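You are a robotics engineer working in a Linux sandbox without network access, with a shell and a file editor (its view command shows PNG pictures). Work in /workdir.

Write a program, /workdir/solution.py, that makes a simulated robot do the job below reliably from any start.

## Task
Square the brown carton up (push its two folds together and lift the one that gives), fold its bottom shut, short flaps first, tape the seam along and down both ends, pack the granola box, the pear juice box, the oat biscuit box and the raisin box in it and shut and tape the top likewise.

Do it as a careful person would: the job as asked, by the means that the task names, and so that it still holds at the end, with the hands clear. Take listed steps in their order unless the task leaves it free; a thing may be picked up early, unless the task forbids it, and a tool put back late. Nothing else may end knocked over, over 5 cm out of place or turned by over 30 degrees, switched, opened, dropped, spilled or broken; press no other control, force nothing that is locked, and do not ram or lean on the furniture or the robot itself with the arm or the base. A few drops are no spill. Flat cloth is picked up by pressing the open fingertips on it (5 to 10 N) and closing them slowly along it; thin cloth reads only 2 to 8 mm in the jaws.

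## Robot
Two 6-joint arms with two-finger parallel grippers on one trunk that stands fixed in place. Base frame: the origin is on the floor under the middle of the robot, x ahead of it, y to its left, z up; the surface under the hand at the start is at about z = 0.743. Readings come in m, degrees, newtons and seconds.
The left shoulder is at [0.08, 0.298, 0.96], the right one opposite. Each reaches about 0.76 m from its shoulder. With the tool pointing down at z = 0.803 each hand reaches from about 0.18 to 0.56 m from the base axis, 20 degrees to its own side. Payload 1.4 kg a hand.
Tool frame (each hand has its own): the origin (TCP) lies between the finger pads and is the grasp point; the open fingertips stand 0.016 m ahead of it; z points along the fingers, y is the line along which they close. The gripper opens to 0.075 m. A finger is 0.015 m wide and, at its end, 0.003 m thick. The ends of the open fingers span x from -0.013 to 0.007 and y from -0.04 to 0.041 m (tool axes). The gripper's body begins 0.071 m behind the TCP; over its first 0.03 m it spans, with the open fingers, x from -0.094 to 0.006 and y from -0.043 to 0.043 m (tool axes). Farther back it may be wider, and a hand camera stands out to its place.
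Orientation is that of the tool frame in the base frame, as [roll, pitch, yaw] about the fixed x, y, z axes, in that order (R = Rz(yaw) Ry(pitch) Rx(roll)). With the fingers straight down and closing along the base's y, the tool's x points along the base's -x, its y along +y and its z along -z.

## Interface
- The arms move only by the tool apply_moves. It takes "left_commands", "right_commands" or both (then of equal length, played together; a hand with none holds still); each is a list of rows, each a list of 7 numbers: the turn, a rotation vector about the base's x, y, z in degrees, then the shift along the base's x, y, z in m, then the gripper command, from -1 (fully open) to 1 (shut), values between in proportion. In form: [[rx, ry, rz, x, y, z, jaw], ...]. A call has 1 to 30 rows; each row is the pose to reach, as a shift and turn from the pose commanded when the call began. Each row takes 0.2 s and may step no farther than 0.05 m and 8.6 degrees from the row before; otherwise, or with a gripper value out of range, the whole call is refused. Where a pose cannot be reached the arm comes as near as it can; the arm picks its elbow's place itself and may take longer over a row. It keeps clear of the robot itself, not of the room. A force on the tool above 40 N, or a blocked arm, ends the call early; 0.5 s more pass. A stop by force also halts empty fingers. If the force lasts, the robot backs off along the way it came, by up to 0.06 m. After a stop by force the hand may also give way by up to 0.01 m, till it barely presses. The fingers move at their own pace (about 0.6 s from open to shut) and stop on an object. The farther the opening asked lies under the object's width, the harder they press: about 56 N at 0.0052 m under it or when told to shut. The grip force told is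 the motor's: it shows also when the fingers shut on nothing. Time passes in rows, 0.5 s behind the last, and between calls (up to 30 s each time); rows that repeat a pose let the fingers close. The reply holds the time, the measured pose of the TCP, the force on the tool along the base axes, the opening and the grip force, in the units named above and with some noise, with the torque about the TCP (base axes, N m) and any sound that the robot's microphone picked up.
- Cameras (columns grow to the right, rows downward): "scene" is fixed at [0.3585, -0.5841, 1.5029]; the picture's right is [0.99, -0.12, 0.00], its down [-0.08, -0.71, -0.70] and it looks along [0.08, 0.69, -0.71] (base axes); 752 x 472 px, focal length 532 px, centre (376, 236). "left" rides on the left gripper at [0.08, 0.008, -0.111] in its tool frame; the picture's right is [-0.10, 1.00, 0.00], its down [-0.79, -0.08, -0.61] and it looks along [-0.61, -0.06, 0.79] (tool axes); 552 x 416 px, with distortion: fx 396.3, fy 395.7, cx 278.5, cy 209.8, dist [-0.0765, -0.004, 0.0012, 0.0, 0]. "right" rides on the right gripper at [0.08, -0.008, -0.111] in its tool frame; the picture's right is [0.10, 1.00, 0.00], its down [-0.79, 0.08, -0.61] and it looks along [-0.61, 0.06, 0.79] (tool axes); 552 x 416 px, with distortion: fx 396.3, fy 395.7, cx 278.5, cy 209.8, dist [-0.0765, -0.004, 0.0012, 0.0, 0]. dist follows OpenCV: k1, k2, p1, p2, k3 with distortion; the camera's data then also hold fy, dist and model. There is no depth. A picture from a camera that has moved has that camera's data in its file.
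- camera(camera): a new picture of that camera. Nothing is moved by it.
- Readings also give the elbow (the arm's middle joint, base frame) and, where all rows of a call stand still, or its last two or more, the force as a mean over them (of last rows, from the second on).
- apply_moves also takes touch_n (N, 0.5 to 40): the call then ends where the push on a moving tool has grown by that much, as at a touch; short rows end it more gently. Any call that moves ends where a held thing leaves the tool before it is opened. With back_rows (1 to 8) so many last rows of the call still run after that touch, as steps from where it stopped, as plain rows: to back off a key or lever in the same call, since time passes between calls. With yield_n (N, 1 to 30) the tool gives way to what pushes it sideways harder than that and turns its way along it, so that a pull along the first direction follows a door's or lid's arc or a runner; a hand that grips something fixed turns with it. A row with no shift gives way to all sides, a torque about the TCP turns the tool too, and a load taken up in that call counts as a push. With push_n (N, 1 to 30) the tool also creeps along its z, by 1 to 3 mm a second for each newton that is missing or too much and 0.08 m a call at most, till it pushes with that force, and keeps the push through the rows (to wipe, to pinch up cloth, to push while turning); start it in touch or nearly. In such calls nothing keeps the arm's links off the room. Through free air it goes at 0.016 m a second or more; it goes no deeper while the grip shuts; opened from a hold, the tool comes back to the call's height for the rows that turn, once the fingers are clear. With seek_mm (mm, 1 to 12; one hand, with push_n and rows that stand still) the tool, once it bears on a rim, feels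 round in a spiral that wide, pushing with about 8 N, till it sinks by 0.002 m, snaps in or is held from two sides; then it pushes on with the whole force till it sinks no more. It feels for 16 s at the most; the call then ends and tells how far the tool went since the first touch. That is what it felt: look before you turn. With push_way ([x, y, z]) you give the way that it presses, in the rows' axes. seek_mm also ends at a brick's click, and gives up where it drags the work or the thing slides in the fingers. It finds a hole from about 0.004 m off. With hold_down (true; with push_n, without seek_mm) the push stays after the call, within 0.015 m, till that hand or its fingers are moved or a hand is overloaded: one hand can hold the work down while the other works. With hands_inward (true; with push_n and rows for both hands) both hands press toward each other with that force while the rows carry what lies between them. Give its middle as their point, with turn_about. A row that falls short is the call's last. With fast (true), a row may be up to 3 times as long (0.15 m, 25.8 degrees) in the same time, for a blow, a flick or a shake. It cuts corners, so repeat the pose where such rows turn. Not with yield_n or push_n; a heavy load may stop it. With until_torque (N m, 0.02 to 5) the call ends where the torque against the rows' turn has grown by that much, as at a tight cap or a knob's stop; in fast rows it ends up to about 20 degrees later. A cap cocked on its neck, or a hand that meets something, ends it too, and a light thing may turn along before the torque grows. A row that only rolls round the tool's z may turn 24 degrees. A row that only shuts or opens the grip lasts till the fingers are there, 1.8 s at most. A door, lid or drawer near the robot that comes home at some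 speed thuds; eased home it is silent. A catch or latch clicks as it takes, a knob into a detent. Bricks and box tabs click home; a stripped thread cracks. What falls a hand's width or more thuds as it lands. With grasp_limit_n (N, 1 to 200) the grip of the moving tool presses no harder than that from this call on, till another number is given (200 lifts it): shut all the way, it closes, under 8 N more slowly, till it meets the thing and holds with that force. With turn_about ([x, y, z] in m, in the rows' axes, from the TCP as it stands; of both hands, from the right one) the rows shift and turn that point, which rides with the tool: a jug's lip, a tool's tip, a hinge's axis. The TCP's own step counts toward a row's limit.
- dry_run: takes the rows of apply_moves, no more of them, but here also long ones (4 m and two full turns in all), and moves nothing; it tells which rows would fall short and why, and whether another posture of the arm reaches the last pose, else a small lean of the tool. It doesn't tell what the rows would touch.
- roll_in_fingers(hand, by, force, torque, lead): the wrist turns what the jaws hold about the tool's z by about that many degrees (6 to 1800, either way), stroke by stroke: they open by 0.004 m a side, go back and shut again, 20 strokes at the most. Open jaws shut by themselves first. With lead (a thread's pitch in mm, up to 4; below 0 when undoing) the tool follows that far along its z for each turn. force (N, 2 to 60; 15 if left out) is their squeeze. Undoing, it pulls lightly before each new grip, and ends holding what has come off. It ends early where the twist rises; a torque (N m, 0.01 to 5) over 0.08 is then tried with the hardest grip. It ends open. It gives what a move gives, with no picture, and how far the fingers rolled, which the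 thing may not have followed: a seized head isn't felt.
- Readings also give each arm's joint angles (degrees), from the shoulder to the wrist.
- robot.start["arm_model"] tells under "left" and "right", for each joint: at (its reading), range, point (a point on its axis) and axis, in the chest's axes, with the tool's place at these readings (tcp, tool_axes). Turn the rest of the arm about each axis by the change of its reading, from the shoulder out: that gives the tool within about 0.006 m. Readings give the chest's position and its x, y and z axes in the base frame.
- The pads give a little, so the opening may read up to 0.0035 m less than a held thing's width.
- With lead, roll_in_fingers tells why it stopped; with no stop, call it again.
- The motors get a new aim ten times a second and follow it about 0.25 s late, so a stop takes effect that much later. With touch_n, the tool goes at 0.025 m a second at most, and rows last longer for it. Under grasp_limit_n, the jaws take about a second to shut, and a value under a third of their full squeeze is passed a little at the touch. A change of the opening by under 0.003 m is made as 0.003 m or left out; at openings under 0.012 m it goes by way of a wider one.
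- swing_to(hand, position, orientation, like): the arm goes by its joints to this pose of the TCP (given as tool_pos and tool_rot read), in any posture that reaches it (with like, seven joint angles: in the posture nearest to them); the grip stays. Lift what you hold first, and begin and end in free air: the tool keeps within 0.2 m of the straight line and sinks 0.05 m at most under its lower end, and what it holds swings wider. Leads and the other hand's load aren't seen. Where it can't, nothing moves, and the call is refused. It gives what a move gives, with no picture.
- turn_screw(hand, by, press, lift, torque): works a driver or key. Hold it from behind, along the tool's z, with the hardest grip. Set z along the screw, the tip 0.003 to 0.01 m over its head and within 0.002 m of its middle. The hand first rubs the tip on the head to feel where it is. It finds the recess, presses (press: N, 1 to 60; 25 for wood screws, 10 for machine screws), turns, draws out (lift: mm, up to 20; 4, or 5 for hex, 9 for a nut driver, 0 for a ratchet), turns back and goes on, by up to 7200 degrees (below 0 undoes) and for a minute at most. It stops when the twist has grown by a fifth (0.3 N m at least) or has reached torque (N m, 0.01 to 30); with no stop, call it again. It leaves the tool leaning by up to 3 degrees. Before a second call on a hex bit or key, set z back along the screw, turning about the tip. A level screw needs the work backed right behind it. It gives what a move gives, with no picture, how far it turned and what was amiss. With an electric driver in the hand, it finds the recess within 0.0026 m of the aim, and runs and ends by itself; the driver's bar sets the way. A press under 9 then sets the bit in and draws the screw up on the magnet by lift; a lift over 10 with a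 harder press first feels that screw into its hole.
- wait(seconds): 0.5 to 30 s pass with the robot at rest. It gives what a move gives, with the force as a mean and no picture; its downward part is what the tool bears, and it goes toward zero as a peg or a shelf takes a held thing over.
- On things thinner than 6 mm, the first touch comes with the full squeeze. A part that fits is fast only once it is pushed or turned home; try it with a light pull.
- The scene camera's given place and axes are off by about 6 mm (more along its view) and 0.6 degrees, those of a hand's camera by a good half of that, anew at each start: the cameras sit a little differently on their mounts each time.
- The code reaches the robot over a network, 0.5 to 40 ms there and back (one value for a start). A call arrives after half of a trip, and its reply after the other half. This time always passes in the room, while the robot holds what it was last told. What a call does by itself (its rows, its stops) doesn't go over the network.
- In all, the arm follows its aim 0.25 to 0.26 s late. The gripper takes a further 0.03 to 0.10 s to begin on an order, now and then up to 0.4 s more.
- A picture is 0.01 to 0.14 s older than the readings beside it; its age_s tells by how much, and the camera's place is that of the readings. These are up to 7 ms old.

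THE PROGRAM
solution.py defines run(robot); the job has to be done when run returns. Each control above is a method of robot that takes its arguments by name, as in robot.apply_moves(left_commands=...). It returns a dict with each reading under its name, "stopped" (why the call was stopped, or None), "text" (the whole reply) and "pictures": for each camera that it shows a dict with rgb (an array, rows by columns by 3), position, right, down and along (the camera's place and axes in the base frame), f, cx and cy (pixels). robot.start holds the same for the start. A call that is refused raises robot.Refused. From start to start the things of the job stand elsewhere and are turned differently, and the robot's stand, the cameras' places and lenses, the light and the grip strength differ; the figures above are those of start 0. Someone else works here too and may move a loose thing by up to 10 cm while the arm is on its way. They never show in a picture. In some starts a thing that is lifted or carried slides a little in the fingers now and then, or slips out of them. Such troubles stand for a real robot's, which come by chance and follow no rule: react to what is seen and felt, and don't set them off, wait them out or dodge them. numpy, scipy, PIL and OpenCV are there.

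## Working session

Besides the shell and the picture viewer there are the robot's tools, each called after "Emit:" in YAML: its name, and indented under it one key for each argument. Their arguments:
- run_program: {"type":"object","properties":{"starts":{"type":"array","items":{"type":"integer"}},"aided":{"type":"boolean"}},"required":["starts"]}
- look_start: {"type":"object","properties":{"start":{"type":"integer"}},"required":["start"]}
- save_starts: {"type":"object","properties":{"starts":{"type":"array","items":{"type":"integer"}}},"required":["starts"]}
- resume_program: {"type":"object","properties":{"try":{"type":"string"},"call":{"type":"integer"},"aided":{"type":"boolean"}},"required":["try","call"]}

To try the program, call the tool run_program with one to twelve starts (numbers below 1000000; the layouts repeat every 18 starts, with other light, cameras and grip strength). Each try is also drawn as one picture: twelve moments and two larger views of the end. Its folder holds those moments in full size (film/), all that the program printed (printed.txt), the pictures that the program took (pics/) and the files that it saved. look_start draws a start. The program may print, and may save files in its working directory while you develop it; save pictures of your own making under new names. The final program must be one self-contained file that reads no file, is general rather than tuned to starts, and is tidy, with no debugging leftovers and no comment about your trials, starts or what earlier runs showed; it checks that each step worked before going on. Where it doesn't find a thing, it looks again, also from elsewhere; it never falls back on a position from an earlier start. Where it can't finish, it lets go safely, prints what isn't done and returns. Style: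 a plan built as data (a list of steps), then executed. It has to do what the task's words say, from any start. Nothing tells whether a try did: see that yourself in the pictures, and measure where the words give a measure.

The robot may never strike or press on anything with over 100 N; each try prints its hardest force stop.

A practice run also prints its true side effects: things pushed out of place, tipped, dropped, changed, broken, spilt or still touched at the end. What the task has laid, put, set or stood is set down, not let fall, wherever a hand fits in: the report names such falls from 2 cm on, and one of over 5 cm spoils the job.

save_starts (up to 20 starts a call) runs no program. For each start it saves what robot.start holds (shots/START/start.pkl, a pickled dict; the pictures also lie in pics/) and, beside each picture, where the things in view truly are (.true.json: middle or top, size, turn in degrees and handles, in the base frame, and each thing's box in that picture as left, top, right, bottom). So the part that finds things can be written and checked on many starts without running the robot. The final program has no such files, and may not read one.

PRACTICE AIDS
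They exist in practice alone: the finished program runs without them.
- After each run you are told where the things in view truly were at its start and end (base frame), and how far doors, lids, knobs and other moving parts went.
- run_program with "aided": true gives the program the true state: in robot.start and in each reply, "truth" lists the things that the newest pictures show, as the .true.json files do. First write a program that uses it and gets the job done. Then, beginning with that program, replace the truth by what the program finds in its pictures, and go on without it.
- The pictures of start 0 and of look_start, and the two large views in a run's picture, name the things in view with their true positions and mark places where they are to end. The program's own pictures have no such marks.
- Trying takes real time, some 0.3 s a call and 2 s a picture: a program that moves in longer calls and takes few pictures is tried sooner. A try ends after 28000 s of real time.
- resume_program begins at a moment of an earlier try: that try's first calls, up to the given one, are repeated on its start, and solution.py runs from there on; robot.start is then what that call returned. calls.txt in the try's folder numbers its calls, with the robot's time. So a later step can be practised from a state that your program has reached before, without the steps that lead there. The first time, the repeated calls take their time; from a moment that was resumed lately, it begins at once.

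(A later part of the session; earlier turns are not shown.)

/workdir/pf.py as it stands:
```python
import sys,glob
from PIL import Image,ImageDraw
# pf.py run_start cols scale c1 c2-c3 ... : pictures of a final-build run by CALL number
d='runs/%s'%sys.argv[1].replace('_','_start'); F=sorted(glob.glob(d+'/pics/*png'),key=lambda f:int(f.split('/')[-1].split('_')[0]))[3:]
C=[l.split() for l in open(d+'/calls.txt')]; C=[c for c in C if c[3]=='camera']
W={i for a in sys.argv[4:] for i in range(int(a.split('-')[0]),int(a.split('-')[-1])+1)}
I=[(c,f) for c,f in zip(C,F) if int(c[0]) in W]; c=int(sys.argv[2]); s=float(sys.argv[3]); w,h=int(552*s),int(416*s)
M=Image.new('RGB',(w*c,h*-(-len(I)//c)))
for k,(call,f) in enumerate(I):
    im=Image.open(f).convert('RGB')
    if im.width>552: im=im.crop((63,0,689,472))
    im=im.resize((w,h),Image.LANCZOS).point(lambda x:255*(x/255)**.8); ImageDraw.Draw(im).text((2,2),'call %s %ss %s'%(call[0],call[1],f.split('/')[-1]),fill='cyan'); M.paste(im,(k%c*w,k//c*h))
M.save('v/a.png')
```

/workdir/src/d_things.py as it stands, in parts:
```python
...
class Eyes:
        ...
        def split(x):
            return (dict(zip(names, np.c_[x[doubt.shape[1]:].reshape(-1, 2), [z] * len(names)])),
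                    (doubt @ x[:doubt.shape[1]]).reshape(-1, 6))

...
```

```bash
cd /workdir && python3 - <<'E'
import glob
d='runs/173_start284'
F=sorted(glob.glob(d+'/pics/*png'),key=lambda f:int(f.split('/')[-1].split('_')[0]))[3:]
C=[l.split() for l in open(d+'/calls.txt')]; C=[c for c in C if c[3]=='camera']
print([(c[0],c[1]) for c,f in zip(C,F) if 'right' in f])
E
cat src/f_bench.py
```

```text
[('3', '2.8'), ('7', '4.9'), ('10', '7.1'), ('13', '9.3'), ('16', '11.3'), ('20', '15.9'), ('23', '19.8'), ('26', '22.4'), ('29', '25.0'), ('60', '127.6'), ('74', '154.4'), ('86', '178.3'), ('98', '202.9'), ('109', '224.8'), ('122', '250.5'), ('131', '271.2'), ('146', '297.1'), ('158', '319.9'), ('179', '354.1'), ('182', '362.2'), ('186', '365.5'), ('198', '386.1'), ('202', '388.3'), ('205', '390.5'), ('208', '392.7'), ('211', '394.7'), ('215', '399.4'), ('218', '403.2'), ('221', '405.8'), ('224', '408.4'), ('228', '414.7'), ('231', '423.1'), ('235', '427.1'), ('247', '455.3'), ('251', '458.4'), ('263', '485.9'), ('302', '567.4'), ('306', '569.7'), ('309', '571.9'), ('312', '574.3'), ('315', '576.3'), ('319', '580.9'), ('322', '584.8'), ('325', '587.5'), ('328', '590.1'), ('332', '596.8'), ('336', '598.2'), ('345', '616.9'), ('355', '643.1'), ('381', '693.5'), ('393', '719.0'), ('421', '775.5'), ('449', '829.2'), ('477', '878.1'), ('507', '917.3'), ('535', '965.0'), ('547', '987.3'), ('559', '1010.6'), ('570', '1033.1'), ('579', '1048.8'), ('592', '1077.3'), ('602', '1098.5'), ('617', '1124.4'), ('629', '1149.1'), ('649', '1182.7'), ('652', '1191.0'), ('656', '1195.5'), ('665', '1216.2'), ('668', '1224.8'), ('672', '1231.0'), ('676', '1233.0'), ('679', '1235.2'), ('682', '1237.5'), ('685', '1239.6'), ('689', '1244.3'), ('692', '1247.9'), ('695', '1250.5'), ('698', '1253.1'),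 ('703', '1265.2'), ('712', '1286.2'), ('715', '1295.0'), ('719', '1299.7'), ('728', '1320.4'), ('731', '1329.8'), ('735', '1335.9'), ('739', '1337.9'), ('742', '1340.3'), ('745', '1342.5'), ('748', '1344.7'), ('752', '1349.4'), ('755', '1353.0'), ('758', '1355.7'), ('761', '1358.3'), ('766', '1370.4'), ('775', '1391.4'), ('778', '1399.9'), ('782', '1404.4'), ('791', '1424.9'), ('794', '1433.5'), ('798', '1439.5'), ('802', '1441.5'), ('805', '1443.9'), ('808', '1446.1'), ('811', '1448.1'), ('815', '1452.8'), ('818', '1456.6'), ('821', '1459.2'), ('824', '1462.0'), ('829', '1474.4'), ('838', '1495.4'), ('841', '1504.1'), ('845', '1508.6'), ('854', '1529.5'), ('857', '1538.1'), ('861', '1544.0'), ('865', '1546.2'), ('868', '1548.7'), ('871', '1550.8'), ('874', '1553.1'), ('878', '1557.7'), ('881', '1561.3'), ('884', '1563.9'), ('887', '1566.8'), ('892', '1579.2'), ('901', '1600.1'), ('904', '1608.7'), ('908', '1613.4'), ('914', '1625.0'), ('918', '1636.7'), ('923', '1647.7'), ('927', '1649.7'), ('930', '1651.9'), ('933', '1654.1'), ('936', '1656.1'), ('940', '1660.8'), ('943', '1664.3'), ('946', '1667.0'), ('949', '1669.6'), ('958', '1699.9')]


# ---------------------------------------------------------------- the bench: what is where

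NOMINAL_TABLE = 0.74
CAMERAS = ('left', 'right', 'scene')
# The stops of a look round: where the left and the right arm point, and how far the wrists are bent down.
TOUR = [(50, 45, 85), (20, 15, 85), (-10, -20, 85), (-35, -55, 85), (-60, -85, 85), (35, -120, 86),
        (15, -55, 62), (-20, -10, 62), (-42, 30, 85)]


class Bench:
    """The robot, its eyes and what they have found."""

    def __init__(self, api):
        self.robot, self.eyes = Robot(api), Eyes()
        self.things, self.table, self.carton, self.gun_home = {}, None, None, None
        self.z = NOMINAL_TABLE
        self.last_seen = None                      # the carton as the latest pictures showed it
        self.held = {}                             # for a thing in the jaws: the hand and its grasp
        self.strip_laid = False                    # whether a strip of tape is on and has yet to be looked over
        self.packed = {}                           # the boxes in the carton, in the carton's axes

    def imagined(self, *boxes):
        """A copy to try things out on, with no boxes on the table but those given."""
        bench = copy.copy(self)
        bench.robot = copy.copy(self.robot)
        bench.robot.arms = {hand: copy.copy(arm) for hand, arm in self.robot.arms.items()}
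        bench.things = {thing.name: thing for thing in (*self.things.values(), *boxes)
                        if thing.name not in BOXES or any(thing is box for box in boxes)}
        return bench

    def loose_boxes(self):
        return sorted((self.things[name] for name in BOXES if name in self.things),
                      key=lambda box: norm(box.place - ARM_BASE['left']))

    def free_round(self, carton, on_table=True):
        """How far a carton stays from the things on the table and from toppling off it."""
        feet = carton.place + turned(Rz(carton.yaw), direction(np.arange(0, 360, 90)) * vec(0.07, carton.half_extent()[1], 0))
        return min(self.table.inset(feet).min() + 0.01 if on_table else 1.0,
                   distance_to(self.surroundings()[1:], carton.outline() + 0.02 * UP).min())

    def surroundings(self, *without):
        """Blocks for the table and the things on it, apart from the carton."""
        top = Block(vec(0.5, 0, self.z - 0.25), np.eye(3), vec(3, 3, 0.5), touchable=True)
        return [top] + [block for name, thing in self.things.items() if name not in without for block in thing.blocks()]

    def obstacles(self, *without):
        carton = self.carton.blocks() if self.carton else []
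        return self.surroundings(*without) + [replace(block, touchable=False) for block in carton]

    def view(self, camera):
        robot = self.robot
        balls = [np.c_[arm.balls(arm.q)[:2]] for hand, arm in robot.arms.items() if hand != camera]
        hand = (inverse(camera, *robot.reading(camera))[0], robot.opening(camera)) if camera in SIDE else ()
        view = View(camera, robot.picture(camera), np.vstack(balls), *hand)
        view.tones -= self.eyes.white[camera]
        self.eyes.adjust(view)
        return view

    def lookout(self, hand, target, aside=0.0):
        """A pose high above the table from which a hand's camera sees the target past its fingers."""
        azimuth = heading(target - ARM_BASE[hand]) + aside
        arm = self.robot.arms[hand]
        aims = arm.aim_at(really(hand, vec(azimuth, -15, np.arange(72, 114, 3), 85, 0, 0), arm.offsets))
        sight = unit(target - aims.p - aims.R @ CAMERA)
        return aims[np.argmax(np.sum(sight * (aims.R @ vec(-0.48, 0, 0.88)), axis=-1))]

    def resting(self, hand):
        return self.lookout(hand, vec(0.3, 0.65 * SIDE[hand], self.z))

    def tour(self, obstacles):
        """Pictures of the whole table, each time from slightly different places."""
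        robot, views, aside = self.robot, [], self.robot.random.uniform(-5, 5)
        for stop, (*azimuths, wrist) in enumerate(TOUR):
            robot.travel(obstacles, 0.0, **{hand: robot.arms[hand].aim_at(vec(azimuth + aside, -8, 103, wrist, 0, 0))
                                            for hand, azimuth in zip(SIDE, azimuths)})
            views += [self.view(camera) for camera in (SIDE if stop % 4 else CAMERAS)]
        return views

    def survey(self):
        """Look the whole table over, and learn how the cameras and the hands are off."""
        self.eyes = Eyes()
        things, self.table = self.eyes.survey(self.tour(self.obstacles()), self.z)
        missing = [name for name in (FLAT, GUN, *BOXES) if name not in things]
        if missing:
            raise Failed(f'not found: {", ".join(missing)}')
        flat = things.pop(FLAT)
        self.things, self.z, self.gun_home = things, flat.place[2], things[GUN]
        self.carton = self.last_seen = Carton(flat.place, wrap(flat.yaw + 90))
        self.robot.table = self.table
        for hand, arm in self.robot.arms.items():
            arm.offsets = self.eyes.faults[hand][6:]
            arm.start_from(arm.command.p, arm.command.R)

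    def fit_carton(self, views, guess, doubt):
        if not guess.flat:
            return guess.fitted(views, doubt, self.eyes.doubt(views))
        (flat,), fit = self.eyes.fit_things(views, [Thing(FLAT, guess.place, guess.yaw - 90)], doubt[:2])
        return replace(guess, place=flat.place, yaw=flat.yaw + 90), fit

    def glance(self, doubt, guesses=None, flaps=()):
        """Find the carton in pictures taken from where the hands are; the flaps named may stand at any angle."""
        def best(attempts, credit=1.0):
            for attempt in attempts:
                carton, fit = self.fit_carton(views, *attempt)
                results.append((credit * fit.evidence * fit.support, carton, fit))
            return max(results, key=lambda result: result[0])[1:]

        views, results = [self.view(camera) for camera in CAMERAS], []
        guesses = (guesses or [self.carton]) + ([] if self.last_seen.tip == self.carton.tip else [self.last_seen])
        carton, fit = best((guess, doubt) for guess in guesses)
        for reach, guess in itertools.product((0.07, 0.15), {guess.tip: guess for guess in guesses[::-1]}.values()):
            if fit.support < (0.62 if carton.flat else 0.5):
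                carton, fit = best((replace(guess.moved(reach * vec(x, y, 0)), yaw=guess.yaw + 20 * turn), (0.025, 10, *doubt[2:]))
                                   for x, y, turn in itertools.product((-1, 0, 1), repeat=3))
        for name in flaps:
            carton, fit = best([(carton.folded(**{name: angle}), (0.004, 1, 1, 5)) for angle in np.arange(-15.0, 91, 15)], 0.96)
        if fit.support < 0.38:
            raise Failed('the carton does not look as expected')
        self.carton = self.last_seen = replace(carton, place=carton.place * LEVEL + self.z * UP)
        for view, error in zip(views, fit.errors):
            view.correct(error)
        return views, fit

    def look(self, doubt=(0.02, 6, 2, 6), guesses=None, flaps=()):
        """Draw both hands back and find the carton."""
        self.robot.travel(self.obstacles(), FULL_OPENING, **{hand: self.lookout(hand, self.carton.centre) for hand in SIDE})
        return self.glance(doubt, guesses, flaps)

    def spot(self, name, views):
        """Whether a thing is found in some pictures."""
        known = self.things[name]
        for view in views:
            view.ignore(self.carton.panels()[:0 if self.carton.flat else None])
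        thing = self.eyes.locate(views, known, self.z)
        if thing:
            self.things[name] = replace(thing, place=thing.place * LEVEL + self.z * UP,
                                        yaw=known.yaw + wrap(thing.yaw - known.yaw, 360 if name == GUN else 180))
        return thing is not None

    def search(self, name):
        """Whether a thing is found anywhere on the table."""
        self.things[name] = replace(self.things[name], tumbled=True)
        return self.spot(name, self.tour(self.obstacles(name)))
```

```bash
cd /workdir && python3 pf.py 173_284 4 0.72 179 182 186 228 231 235 247 251 263 332 336 345 649 652 656 665
```

```text
(no output)
```

View /workdir/v/a.png

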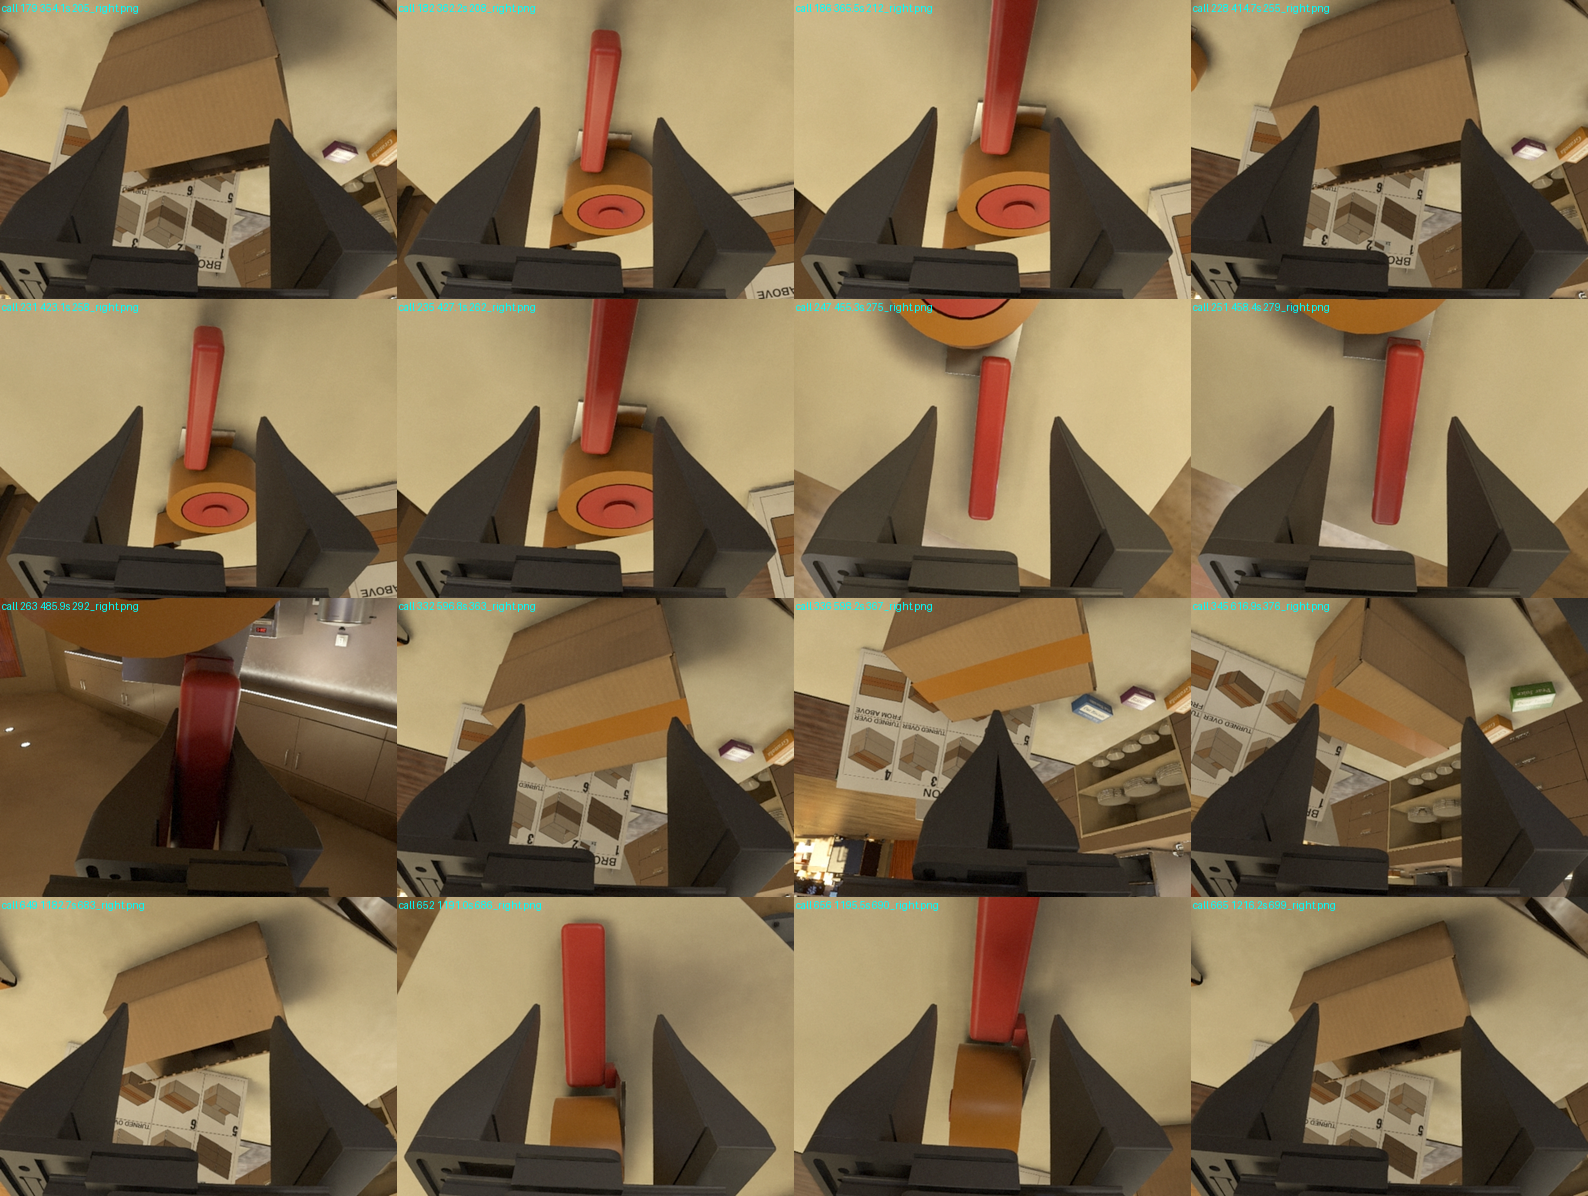

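```bash
cd /workdir && cat mk.py; ls src dev; for f in src/z*; do echo "== $f"; wc -l $f; done; python3 pf.py 173_284 4 0.72 682 685 689 692 715 719 904 908 914 918 933 936
```

```text
import sys,pickle,glob,json,zlib,os,numpy as np
# [UNTIL=mark] mk.py exp START | mk.py exp runNo[_startN] markName  -> solution.py (experiment) + offline reach check; prints the call to resume from
s=''.join(open(f).read() for f in sorted(glob.glob('src/[a-y]_*.py')))+open('dev/harness.py').read()+''.join(open('dev/%s.py'%e).read() for e in sys.argv[1].split(','))
L=None
if len(sys.argv)>3:
    d=glob.glob('runs/%s*'%sys.argv[2])[0]; n=int(d.split('start')[1])
    L=[x for x in pickle.load(open(d+'/log.pkl','rb')) if x[0]==sys.argv[3]][-1]
    c=[l.split() for l in open(d+'/calls.txt') if l[0].isdigit()]
    print(d,[x[0] for x in c if abs(float(x[1])-L[1])<0.11 and x[3]!='camera'])
    s+='\nSTATE=%r\n'%((os.environ.get('AS',L[0]),zlib.compress(L[2])),)
    if sys.argv[3].startswith('fail'): s+='RECOVER=1\n'
else: n=int(sys.argv[2])
if os.environ.get('UNTIL'): s+='\nUNTIL=%r\n'%os.environ['UNTIL']
open('solution.py','w').write(s)
if os.environ.get('NOFAKE'): sys.exit()
import solution as S
exec(open('dev/fake.py').read())
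S.run(Fake(n,L))
dev:
X.pkl
all.py
base0.py
cal.pkl
cal.py
cal1.py
cal2.py
cal3.py
calX.pkl
cases.py
d0.py
d1.py
draw.py
dups.py
e1.py
e10.py
e11.py
e2.py
e3.py
e4.py
e5.py
e6.py
e7.py
e8.py
e9.py
f1.py
f2.py
f3.py
f4.py
f5.py
f6.py
fake.py
g0.py
g1.py
g2.py
h1.py
h2.py
h3.py
h4.py
h5.py
h6.py
harness.py
inside.pkl
j1.py
j2.py
j3.py
k1.py
k2.py
maps.pkl
maps_122.pkl
maps_old.pkl
ov.py
p.py
probe.py
q1.py
r1.py
r2.py
s1.py
s2.py
s3.py
seam.py
slip.py
spots.py
st.py
stands.py
sv.py
t.py
t2.py
tc.py
tools.py
vt.py
x1.py

src:
a_geometry.py
b_arm.py
c_view.py
d_things.py
e_carton.py
f_bench.py
g_shift.py
h_square.py
i_fold.py
j_handle.py
k_tape.py
l_boxes.py
m_station.py
n_pack.py
y_plan.py
== src/z*wc: 'src/z*': No such file or directory
```

View /workdir/v/a.png

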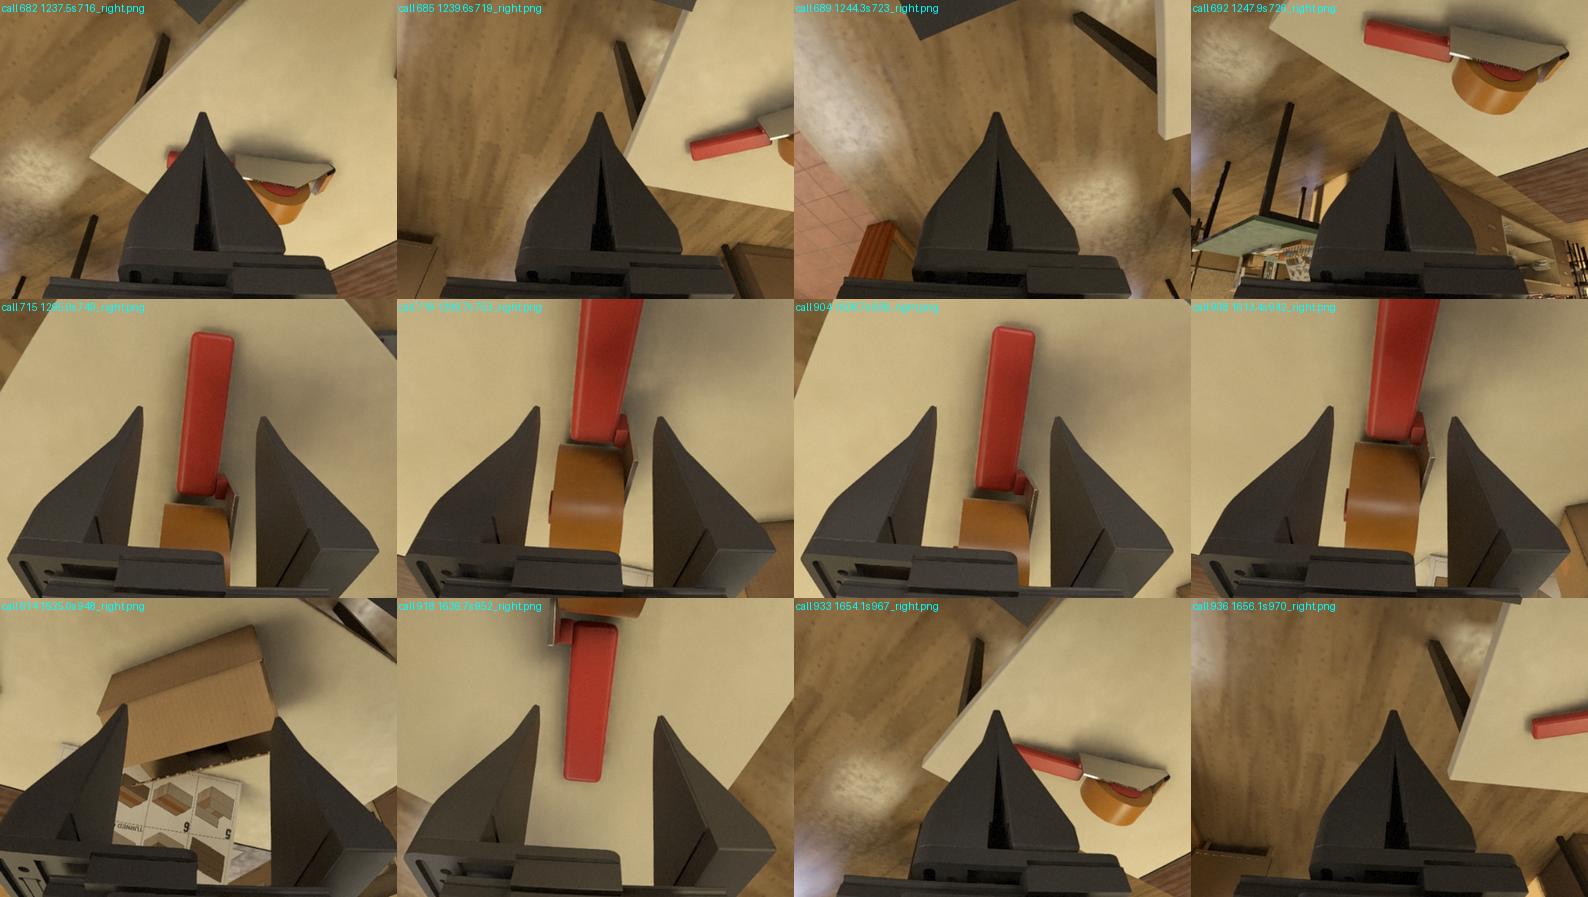

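View /workdir/runs/173_start283/film.png

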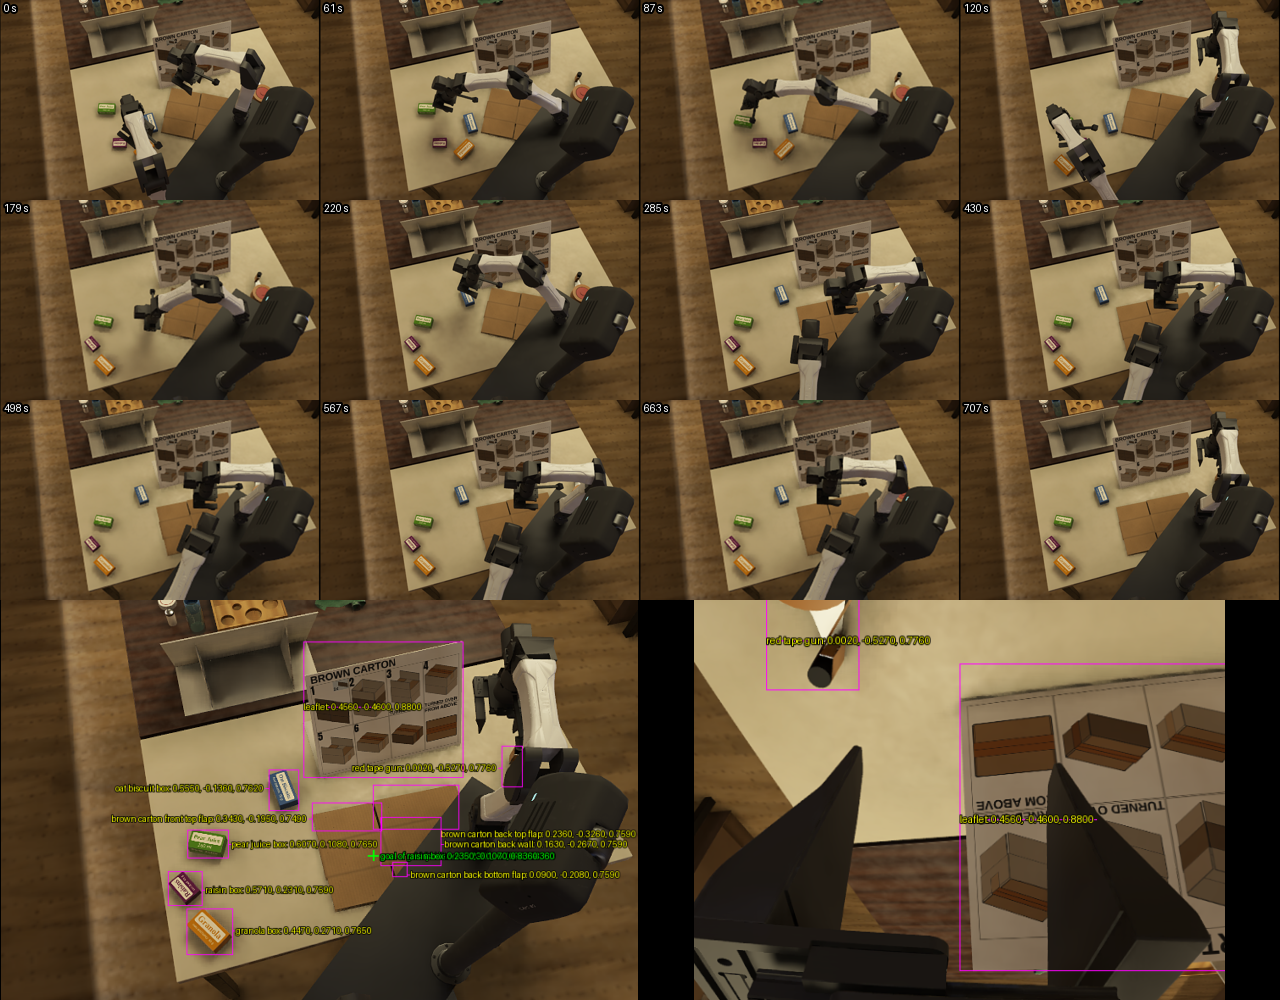

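```bash
cd /workdir && cat src/g_shift.py src/m_station.py src/h_square.py
```

```text
# ---------------------------------------------------------------- moving the carton between two fingertips

ENOUGH = 0.02       # room to spare beyond which one posture is as good as another
HOLDABLE = 0.005    # the least room with which the fingertips hold the carton well


def slips(aims):
    """Which fingertips would meet the card with their narrow side, which does not grip."""
    return np.abs(aims.R[..., 0] @ unit(aims.force)) > 0.2


def side_of(carton, bearing, aside):
    """Where a fingertip meets the side of the carton that faces a bearing, and which way it pushes."""
    height = 0.0 if carton.flat else carton.centre[2] - carton.place[2] + 0.02 * abs(cos(carton.tip))
    spot = Rz(bearing) @ vec(1, aside, 0) * (carton if carton.flat else replace(carton, skew=0.0)).half_extent()
    return carton.place + Rz(carton.yaw) @ spot + height * UP, -direction(carton.yaw + bearing)


def two_tip_hold(bench, path, bearing, aside=0.0):
    """The best way for both hands to hold the carton along a path, the left one on the side facing a bearing."""
    robot, stages, least = bench.robot, [{} for _ in path], 1.0
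    swivel, dip, roll, share = combinations(range(-90, 91, 15), (25, 40, 55, 70, 85), (0, 180), (0, 0.5, 1))
    for hand, facing in (('left', bearing), ('right', bearing + 180)):
        tests = []
        for carton, stage in zip(path, stages):
            spot, inward = side_of(carton, facing, aside * SIDE[hand])
            R = slant(path[0].yaw + facing + 180 + swivel + share * (carton.yaw - path[0].yaw), dip)
            other = robot.arms['left'].joints(stage['left'])[0] if stage else None
            aims = Aim(spot, R @ Rz(heading(inward @ R) + 90 + roll), inward)
            tests.append((aims, bench.surroundings() + carton.blocks(), other))
        ends = [(aims.shifted(-0.03 * aims.force), *rest) for aims, *rest in (tests[0], tests[-1])]
        spare = robot.comfort(hand, tests + ends, 0.0)
        # A tip that leans into its push rises as the wrist gives, and would slip over a flat carton.
        awkward = np.abs(cos(swivel) * sin(2 * dip)) / 100 if path[0].flat else np.abs(dip - 45) / 30000
        best = np.argmax(np.minimum(spare, ENOUGH) - awkward - np.abs(swivel) / 30000)
        least = min(least, spare[best], bench.table.inset(ends[0][0].p) if path[0].flat else 1.0)
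        for stage, (aims, *_) in zip(stages, tests):
            stage[hand] = aims[best]
    return least, stages


def miss_between(carton, goal):
    return norm((carton.place - goal.place) * LEVEL) + 0.003 * abs(carton.yaw - goal.yaw)


def plan_shift(bench, goal):
    """The path that brings the carton nearest to the goal in one hold, and the hands' aims along it."""
    start, things = bench.carton, bench.surroundings()[1:]
    spots = [replace(goal, place=goal.place + vec(x, y, 0)) for x, y in ((0, 0), (-0.06, 0), (-0.1, 0.06))]
    paths = [[start.toward(spot, shift * min(1, k * haste), turn * k ** haste) for k in np.linspace(0, 1, 5)]
             for spot in spots for shift, turn, haste in zip(*combinations((1, 0.5), (1, 0.65, 0.35, 0), (1, 2)))]
    options, asides = [], (0, 0.65, -0.65) if start.flat else (0,)
    bearings = (90, 0, 180) if start.flat or start.tip != -90 else (90,)
    for path in sorted(paths, key=lambda path: miss_between(path[-1], goal)):
        gaps = [distance_to(things, carton.outline() + 0.01 * UP).min() for carton in path]
        if (min(gaps) < min(0.008, gaps[0] - 0.003) or bench.table.inset(path[-1].place) < 0.06
                or miss_between(path[-1], goal) > 0.9 * miss_between(start, goal)):
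            continue
        for aside, bearing in itertools.product(asides, bearings):
            options.append((*two_tip_hold(bench, path, bearing, aside), path))
            if options[-1][0] > (3 if start.flat else 1) * HOLDABLE:
                return options[-1][1:]
    if not options or max(option[0] for option in options) < 0:
        raise Cramped('there is no way to slide the carton')
    return max(options, key=lambda option: option[0])[1:]


def each(stage, change):
    return {hand: change(aim) for hand, aim in stage.items()}


def land_on_table(bench, stage):
    """Bring shut fingertips down on the table; gives how far above their aims they come to rest."""
    robot = bench.robot
    robot.travel(bench.obstacles(), 0.0, **each(stage, lambda aim: aim.shifted(0.07 * UP)))
    robot.move(step=0.012, rest=0, **each(stage, lambda aim: aim.shifted(0.035 * UP)))
    robot.move(step=0.004, rest=2, **each(stage, lambda aim: aim.shifted(-0.008 * UP)))
    return {hand: (robot.place(hand) - aim.p) * UP for hand, aim in stage.items()}


def shift_carton(bench, goal):
    """Slide and turn the carton on the table, as far toward the goal as one hold allows."""
    robot, carton = bench.robot, bench.carton
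    stages, path = plan_shift(bench, replace(carton, place=goal.place, yaw=goal.yaw))
    beside = each(stages[0], lambda aim: aim.shifted(-0.028 * aim.force))
    if carton.flat:
        rise = land_on_table(bench, beside)
        stages = [{hand: aim.shifted(rise[hand], aim.force) for hand, aim in stage.items()} for stage in stages]
    else:
        robot.travel(bench.obstacles(), 0.0, **beside)
    squeeze, press = (7, 3 * UP) if carton.flat else (3.5 + 2.5 * carton.based + len(bench.packed), ZERO)
    held = [each(stage, lambda aim: replace(aim, force=squeeze * aim.force - press)) for stage in stages]
    robot.follow([each(held[0], lambda aim: replace(aim, force=share * aim.force)) for share in np.linspace(0, 1, 8)], step=0.005)
    off, inward = {hand: robot.place(hand) - held[0][hand].p for hand in SIDE}, stages[0]['left'].force
    shoved = sum(off.values()) / 2 @ inward * inward
    ends = {hand: held[-1][hand].p + Rz(path[-1].yaw - carton.yaw) @ (off[hand] - shoved) for hand in SIDE}
    bench.carton = path[-1]
    robot.follow(held[1:], step=0.014)
    for _ in range(3):
        lag = {hand: (ends[hand] - robot.place(hand)) * LEVEL for hand in SIDE}
        if not 0.004 < max(map(norm, lag.values())) < 0.07:
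            break
        robot.move(step=0.008, **{hand: robot.aim(hand).shifted(lag[hand], robot.aim(hand).force) for hand in SIDE})
    robot.move(step=0.012, **each(stages[-1], lambda aim: aim.shifted(-0.03 * aim.force)))
    robot.move(rest=0, **each(stages[-1], lambda aim: aim.shifted(0.03 * (UP - aim.force))))
    bench.look()


# ---------------------------------------------------------------- making room for a piece of work

SEARCHED = (-5, 4.1), (-5, 6.1), (-3, 3.1)         # how many steps in x, y and yaw a station may lie from the usual one


def choose_station(bench, usual, room_for, stuck, step=1.0):
    """Where a piece of work is best done, and a test for whether a box hinders it there.

    usual is the (x, y, yaw) that suits the arms; room_for(bench, carton) gives the room that the work has to spare;
    stuck names the boxes for which there is no other place.
    """
    carton, bare = bench.carton, bench.imagined(*(bench.things[name] for name in stuck))

    def hinders(station, spare, box, *others):
        gaps = [distance_to(box.blocks(), carton.toward(station, k, k).outline() + 0.02 * UP).min() for k in np.linspace(0, 1, 5)]
        return (min(gaps) < min(0.02, gaps[0] - 0.002)
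                or room_for(bench.imagined(box, *others), station) < min(0.8 * spare, 0.012))

    options = [(0.08 + math.hypot(x, y) + (abs(turn) + turn ** 2 / 10) / 400,
                replace(carton, place=vec(usual[0] + x, usual[1] + y, bench.z), yaw=usual[2] + turn))
               for x, y, turn in vec(*combinations(*(np.arange(*span, step) for span in SEARCHED))) * (0.03, 0.04, 10)]
    least, best = math.inf, None
    for cost, station in [(0.0, carton)] + sorted(options, key=lambda option: option[0]):
        if cost > least or (free := bare.free_round(station) + 0.01 * (station is carton)) < 0.012:
            continue
        spare = room_for(bare, station)
        cost += 2500 * max(0.0, 0.018 - spare) ** 2 + 10 * max(0.0, 0.02 - free)
        if spare > 0 and cost < least:
            test = functools.partial(hinders, station, spare)
            cost += 100 * max(0.0, HOLDABLE - two_tip_hold(bare, [station], 90)[0]) * (station is not carton)
            cost += sum(0.4 if box.name in stuck else 0.07 for box in filter(test, bench.loose_boxes()))
            if cost < least:
                least, best = cost, (station, test)
    if least > 0.7 and step == 1:
        return choose_station(bench, usual, room_for, stuck, 0.5)
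    if best is None:
        raise Cramped('there is no place on the table for this work')
    return best


def clear_station(bench, usual, room_for, stuck=()):
    """Choose where to do a piece of work, and clear away the boxes that hinder it there.

    Boxes on the right go at once, while the carton is flat: later it would shut them off from the left hand.
    """
    def harmless(box):
        return box.name in stuck or not hinders(box, *staying)

    def also_on_the_left(box):
        return box.place[1] > 0.07 and not hinders(box, *staying)

    (station, hinders), staying = choose_station(bench, usual, room_for, stuck), []
    for name in [box.name for box in sorted(bench.loose_boxes(), key=hinders)]:
        wishes = [also_on_the_left] * bench.carton.flat + [harmless]
        if not any(suits(bench.things[name]) or move_box(bench, name, suits) for suits in wishes):
            return clear_station(bench, usual, room_for, (*stuck, name))
        staying.append(bench.things[name])
    return station


def bring_carton(bench, usual, room_for):
    """Bring the carton to where a piece of work can be done."""
    station = clear_station(bench, usual, room_for)
    wanted = min(0.005, room_for(bench, station) / 2)
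    for shifts in itertools.count():
        near = miss_between(bench.carton, station) < 0.03
        if room_for(bench, bench.carton) > (0.0 if shifts > 3 else wanted if near else 0.012) and (near or shifts):
            return
        if shifts > 4:
            raise Cramped('the carton does not get to where there is room')
        (carry_by_flap if bench.carton.shears else shift_carton)(bench, station)


# ---------------------------------------------------------------- squaring the carton and turning it

FOLDING_PLACE, TAPING_PLACE = (0.43, -0.06, 0), (0.43, -0.15, 46)      # x, y and yaw that suit the arms
PADDLE = vec(0.006, 0, 0.012)      # the narrow side of the shut fingertips
RUN_UP = 0.035                     # how far the right hand comes, pushing the carton up to the left one at the last
OUT_OF_SQUARE = 24                 # as much skew as the short flaps take out when they are folded


def at_folds(flat, wall, force=0.0, gap=0.0):
    """Aims at both folds of a carton that lay flat, once its right wall has risen by an angle."""
    R = Rz(flat.yaw)
    left = flat.place + R @ vec(0, 0.207, 0)
    right = flat.place + R @ vec(0, -0.037 - gap - 0.17 * cos(wall), 0.17 * sin(wall))
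    push = unit(left - right) * force
    paddle = R @ Rx(max(-25, 8 - 0.35 * wall)) @ Ry(-0.15 * wall) @ slant(0.2 * max(0, wall - 60) - 75, 90)
    wrist_roll = inverse('right', right - paddle @ PADDLE, paddle)[0][5]
    paddle = paddle @ Rz(np.clip(Q_MAX[5] - 11 - wrist_roll, -0.3 * wall, 0))
    return {'left': Aim(left, R @ slant(-65, 42, -70), -push * LEVEL - 7 * UP),
            'right': Aim(right - 0.006 * UP * min(1, wall / 8), paddle, push - 4 * UP * (wall == 0), PADDLE)}


def spring_open(robot, stages):
    """Push the folds together and lift the right one until the carton gives."""
    def span():
        return norm(robot.place('left') - robot.place('right'))

    robot.follow(stages(*((0, force) for force in np.linspace(0, 8, 14))), step=0.004)
    at_first = span()
    if at_first < 0.38:
        raise Failed('the fingertips miss the folds')
    for lift, force in ((8, 30), (12, 33), (16, 36)):
        pressing = [(lift, force - less) for less in (20, 10, 5, 2, *[0] * 6)]
        robot.follow(stages(*pressing, (lift + 4, force - 4), (lift + 8, force - 10), (lift + 14, 15), (36, 10)), step=0.012)
        if span() > at_first + 0.03:
            robot.halt('they no longer push')
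        if span() < 0.33:
            raise Failed('a fingertip slips off its fold')
        if span() < at_first - 0.009:
            return
        robot.follow(stages((20, 10), (0, 8)), step=0.012)
    raise Failed('the carton does not give')


def raise_walls(bench, flat):
    """Bring the lying carton's short walls upright, with the left fingertip as a stop at its lower fold."""
    robot, leftward = bench.robot, flat.R[:, 1]
    begin = 0 if bench.carton.flat else max(0, 80 + bench.carton.skew)
    rise = land_on_table(bench, at_folds(flat, begin, gap=RUN_UP))

    def stages(*schedule):
        return [{hand: aim.shifted(rise[hand] * (hand == 'left' or wall == 0), aim.force)
                 for hand, aim in at_folds(flat, wall, force).items()} for wall, force in schedule]

    if begin < 5:
        spring_open(robot, stages)
    else:
        robot.follow(stages((begin, 3)), step=0.005)
    bench.carton = replace(flat.moved(0.085 * leftward), skew=10.0)
    robot.follow(stages(*((wall, 10 - 0.06 * wall) for wall in np.linspace(max(begin, 42), 100, 7))), step=0.012)
    robot.move(right=replace(robot.aim('right'), force=2 * leftward - 8 * UP))        # or its bottom would slide out
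    robot.move(left=[robot.aim('left').shifted(away * leftward + up * UP)
                     for away, up in ((0.02, 0.01), (0.05, 0.07), (0.15, 0.18))])


def set_creases(bench, flat):
    """Push the right wall well past upright and hold it there, so that it springs back to square."""
    robot, leftward = bench.robot, flat.R[:, 1]

    def paddle(wall, slide=0.025, force=ZERO):
        return replace(at_folds(flat.moved(slide * leftward), wall)['right'], force=force)

    robot.move(right=[paddle(105 + 35 * k ** 1.2, 0.04 * k - 0.015, -7 * UP) for k in np.linspace(0, 1, 5)], step=0.012, rest=25)
    bench.carton = replace(flat.moved(0.15 * leftward), skew=0.0)
    robot.move(right=[paddle(wall) for wall in np.linspace(135, 70, 5)], step=0.01)
    robot.move(right=robot.aim('right').shifted(0.03 * UP - 0.05 * leftward))


def flattened(carton):
    """Where a lying carton would be if it fell flat and were pushed a little to the left."""
    return replace(carton.moved((0.012 - WIDTH / 2 * (1 + sin(carton.skew))) * carton.R[:, 1]), skew=FOLDED_FLAT)


def room_to_square(bench, carton):
    flat, leftward = flattened(carton), carton.R[:, 1]
    tube = replace(flat.moved(0.15 * leftward), skew=0.0)
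    stages = [at_folds(flat, 0, gap=RUN_UP), *(at_folds(flat, wall) for wall in (0, 50, 100, 140))]
    things = bench.surroundings()[1:]
    arms = [bench.robot.comfort(hand, [(stage[hand].shifted(-0.01 * UP), things) for stage in stages], 0.0)[0] for hand in SIDE]
    spare = min(*arms, bench.free_round(flat.moved(0.09 * leftward), on_table=False), bench.free_round(tube))
    return spare if spare < 0 else min(spare, max(room_to_stand(bench, tube), 0.002))


def square_up(bench):
    if bench.carton.flat:
        bring_carton(bench, (0.45, -0.2, 0), room_to_square)
    if bench.carton.skew < -OUT_OF_SQUARE:
        flat = flattened(bench.carton)
        raise_walls(bench, flat)
        set_creases(bench, flat)
        guesses = [replace(bench.carton.moved(slid * flat.R[:, 1]), skew=skew)
                   for slid in (0, 0.1) for skew in (0.0, -15.0, -35.0, -55.0)]
        bench.look((0.02, 6, 6, 2), guesses + [flat])
    if bench.carton.skew < -OUT_OF_SQUARE:
        raise Failed('the carton springs back')


def pinch_flap(bench, hand, before, pinch):
    robot = bench.robot
    robot.travel(bench.obstacles(), 0.05, **{OTHER[hand]: bench.resting(OTHER[hand]), hand: before})
    robot.settle(hand)
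    robot.move(step=0.015, **{hand: pinch})
    robot.grip(**{hand: 0.0})
    if not 0.001 < robot.opening(hand) < 0.01:
        robot.grip(**{hand: 0.05})
        raise Failed('the flap is not between the fingers')


def on_far_flap(carton, hand, pitch, out=0.0):
    """A hand's aim for pinching the far long flap; its fingers are pitched as if the carton were."""
    side = SIDE[hand]
    return Aim(carton.at(WIDTH / 2, -0.06 * side, HEIGHT / 2 + FLAP - 0.022 + out),
               Rz(carton.yaw) @ Ry(pitch) @ Rx(30 * side) @ Rz(90 * side), point=ZERO)


def raising(hand, lying, standing):
    """A hand's aims for standing the carton up: before the pinch, along the arc, down, and after it."""
    start, end, z = on_far_flap(lying, hand, 103), on_far_flap(standing, hand, 169), lying.place[2]
    aims = [on_far_flap(lying, hand, 110, 0.05).shifted(0.008 * UP)]
    for k in np.linspace(0, 1, 9):
        p = (start.p + (end.p - 0.027 * standing.R[:, 0] - start.p) * k * k) * LEVEL
        aims.append(replace(start.toward(end, k), p=p + (z + (end.p[2] - z) * sin(70 * k) + (start.p[2] - z) * cos(70 * k)) * UP))
    return aims + [end.shifted(-0.007 * standing.R[:, 0]),
                   on_far_flap(standing, hand, 160).shifted(standing.R @ vec(-0.027, 0.05 * SIDE[hand], 0.06))]


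def plan_raising(bench, lying):
    """The room to spare, the hand that stands the carton up, and where: as near as may be to where it is folded."""
    nearest, best = replace(lying.moved(-0.03 * direction(lying.yaw)), tip=0.0), (-1.0, None, None)
    for share, (hand, x, y) in itertools.product((1, 0.5, 0), (('right', 0.41, -0.07), ('left', 0.38, 0.01))):
        standing = nearest.toward(replace(nearest, place=vec(x, y, bench.z), yaw=0.0), share, share)
        other = bench.robot.arms[OTHER[hand]].solve(bench.resting(OTHER[hand]))
        stages = [(aim, bench.surroundings(), other) for aim in raising(hand, lying, standing)[::2]]
        spare = min(bench.free_round(standing), bench.free_round(replace(lying.toward(standing, 0.4, 0.4), tip=lying.tip)) + 0.005,
                    bench.robot.comfort(hand, stages, 0.05)[0])
        best = max(best, (spare, hand, standing), key=lambda option: option[0])
        if spare > 0.016:
            break
    return best


def room_to_stand(bench, lying):
    return plan_raising(bench, lying)[0]


def stand_up(bench):
    """Lift the lying carton by its upper flap until it stands with that end up."""
    robot = bench.robot
    if bench.carton.tip:
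        bring_carton(bench, (bench.carton.place[0], -0.07, 0), room_to_stand)
        _, hand, standing = plan_raising(bench, bench.carton)
        before, pinch, *arc, down, after = raising(hand, bench.carton, standing)
        pinch_flap(bench, hand, before, pinch)
        robot.relax(hand)
        bench.carton = standing
        robot.move(turn=5, step=0.02, rest=0, **{hand: arc})
        robot.move(step=0.008, rest=2, **{hand: down})
        robot.grip(**{hand: 0.05})
        robot.move(**{hand: after})
        bench.look()
    if bench.carton.tip:
        raise Failed('the carton still lies on its side')
```

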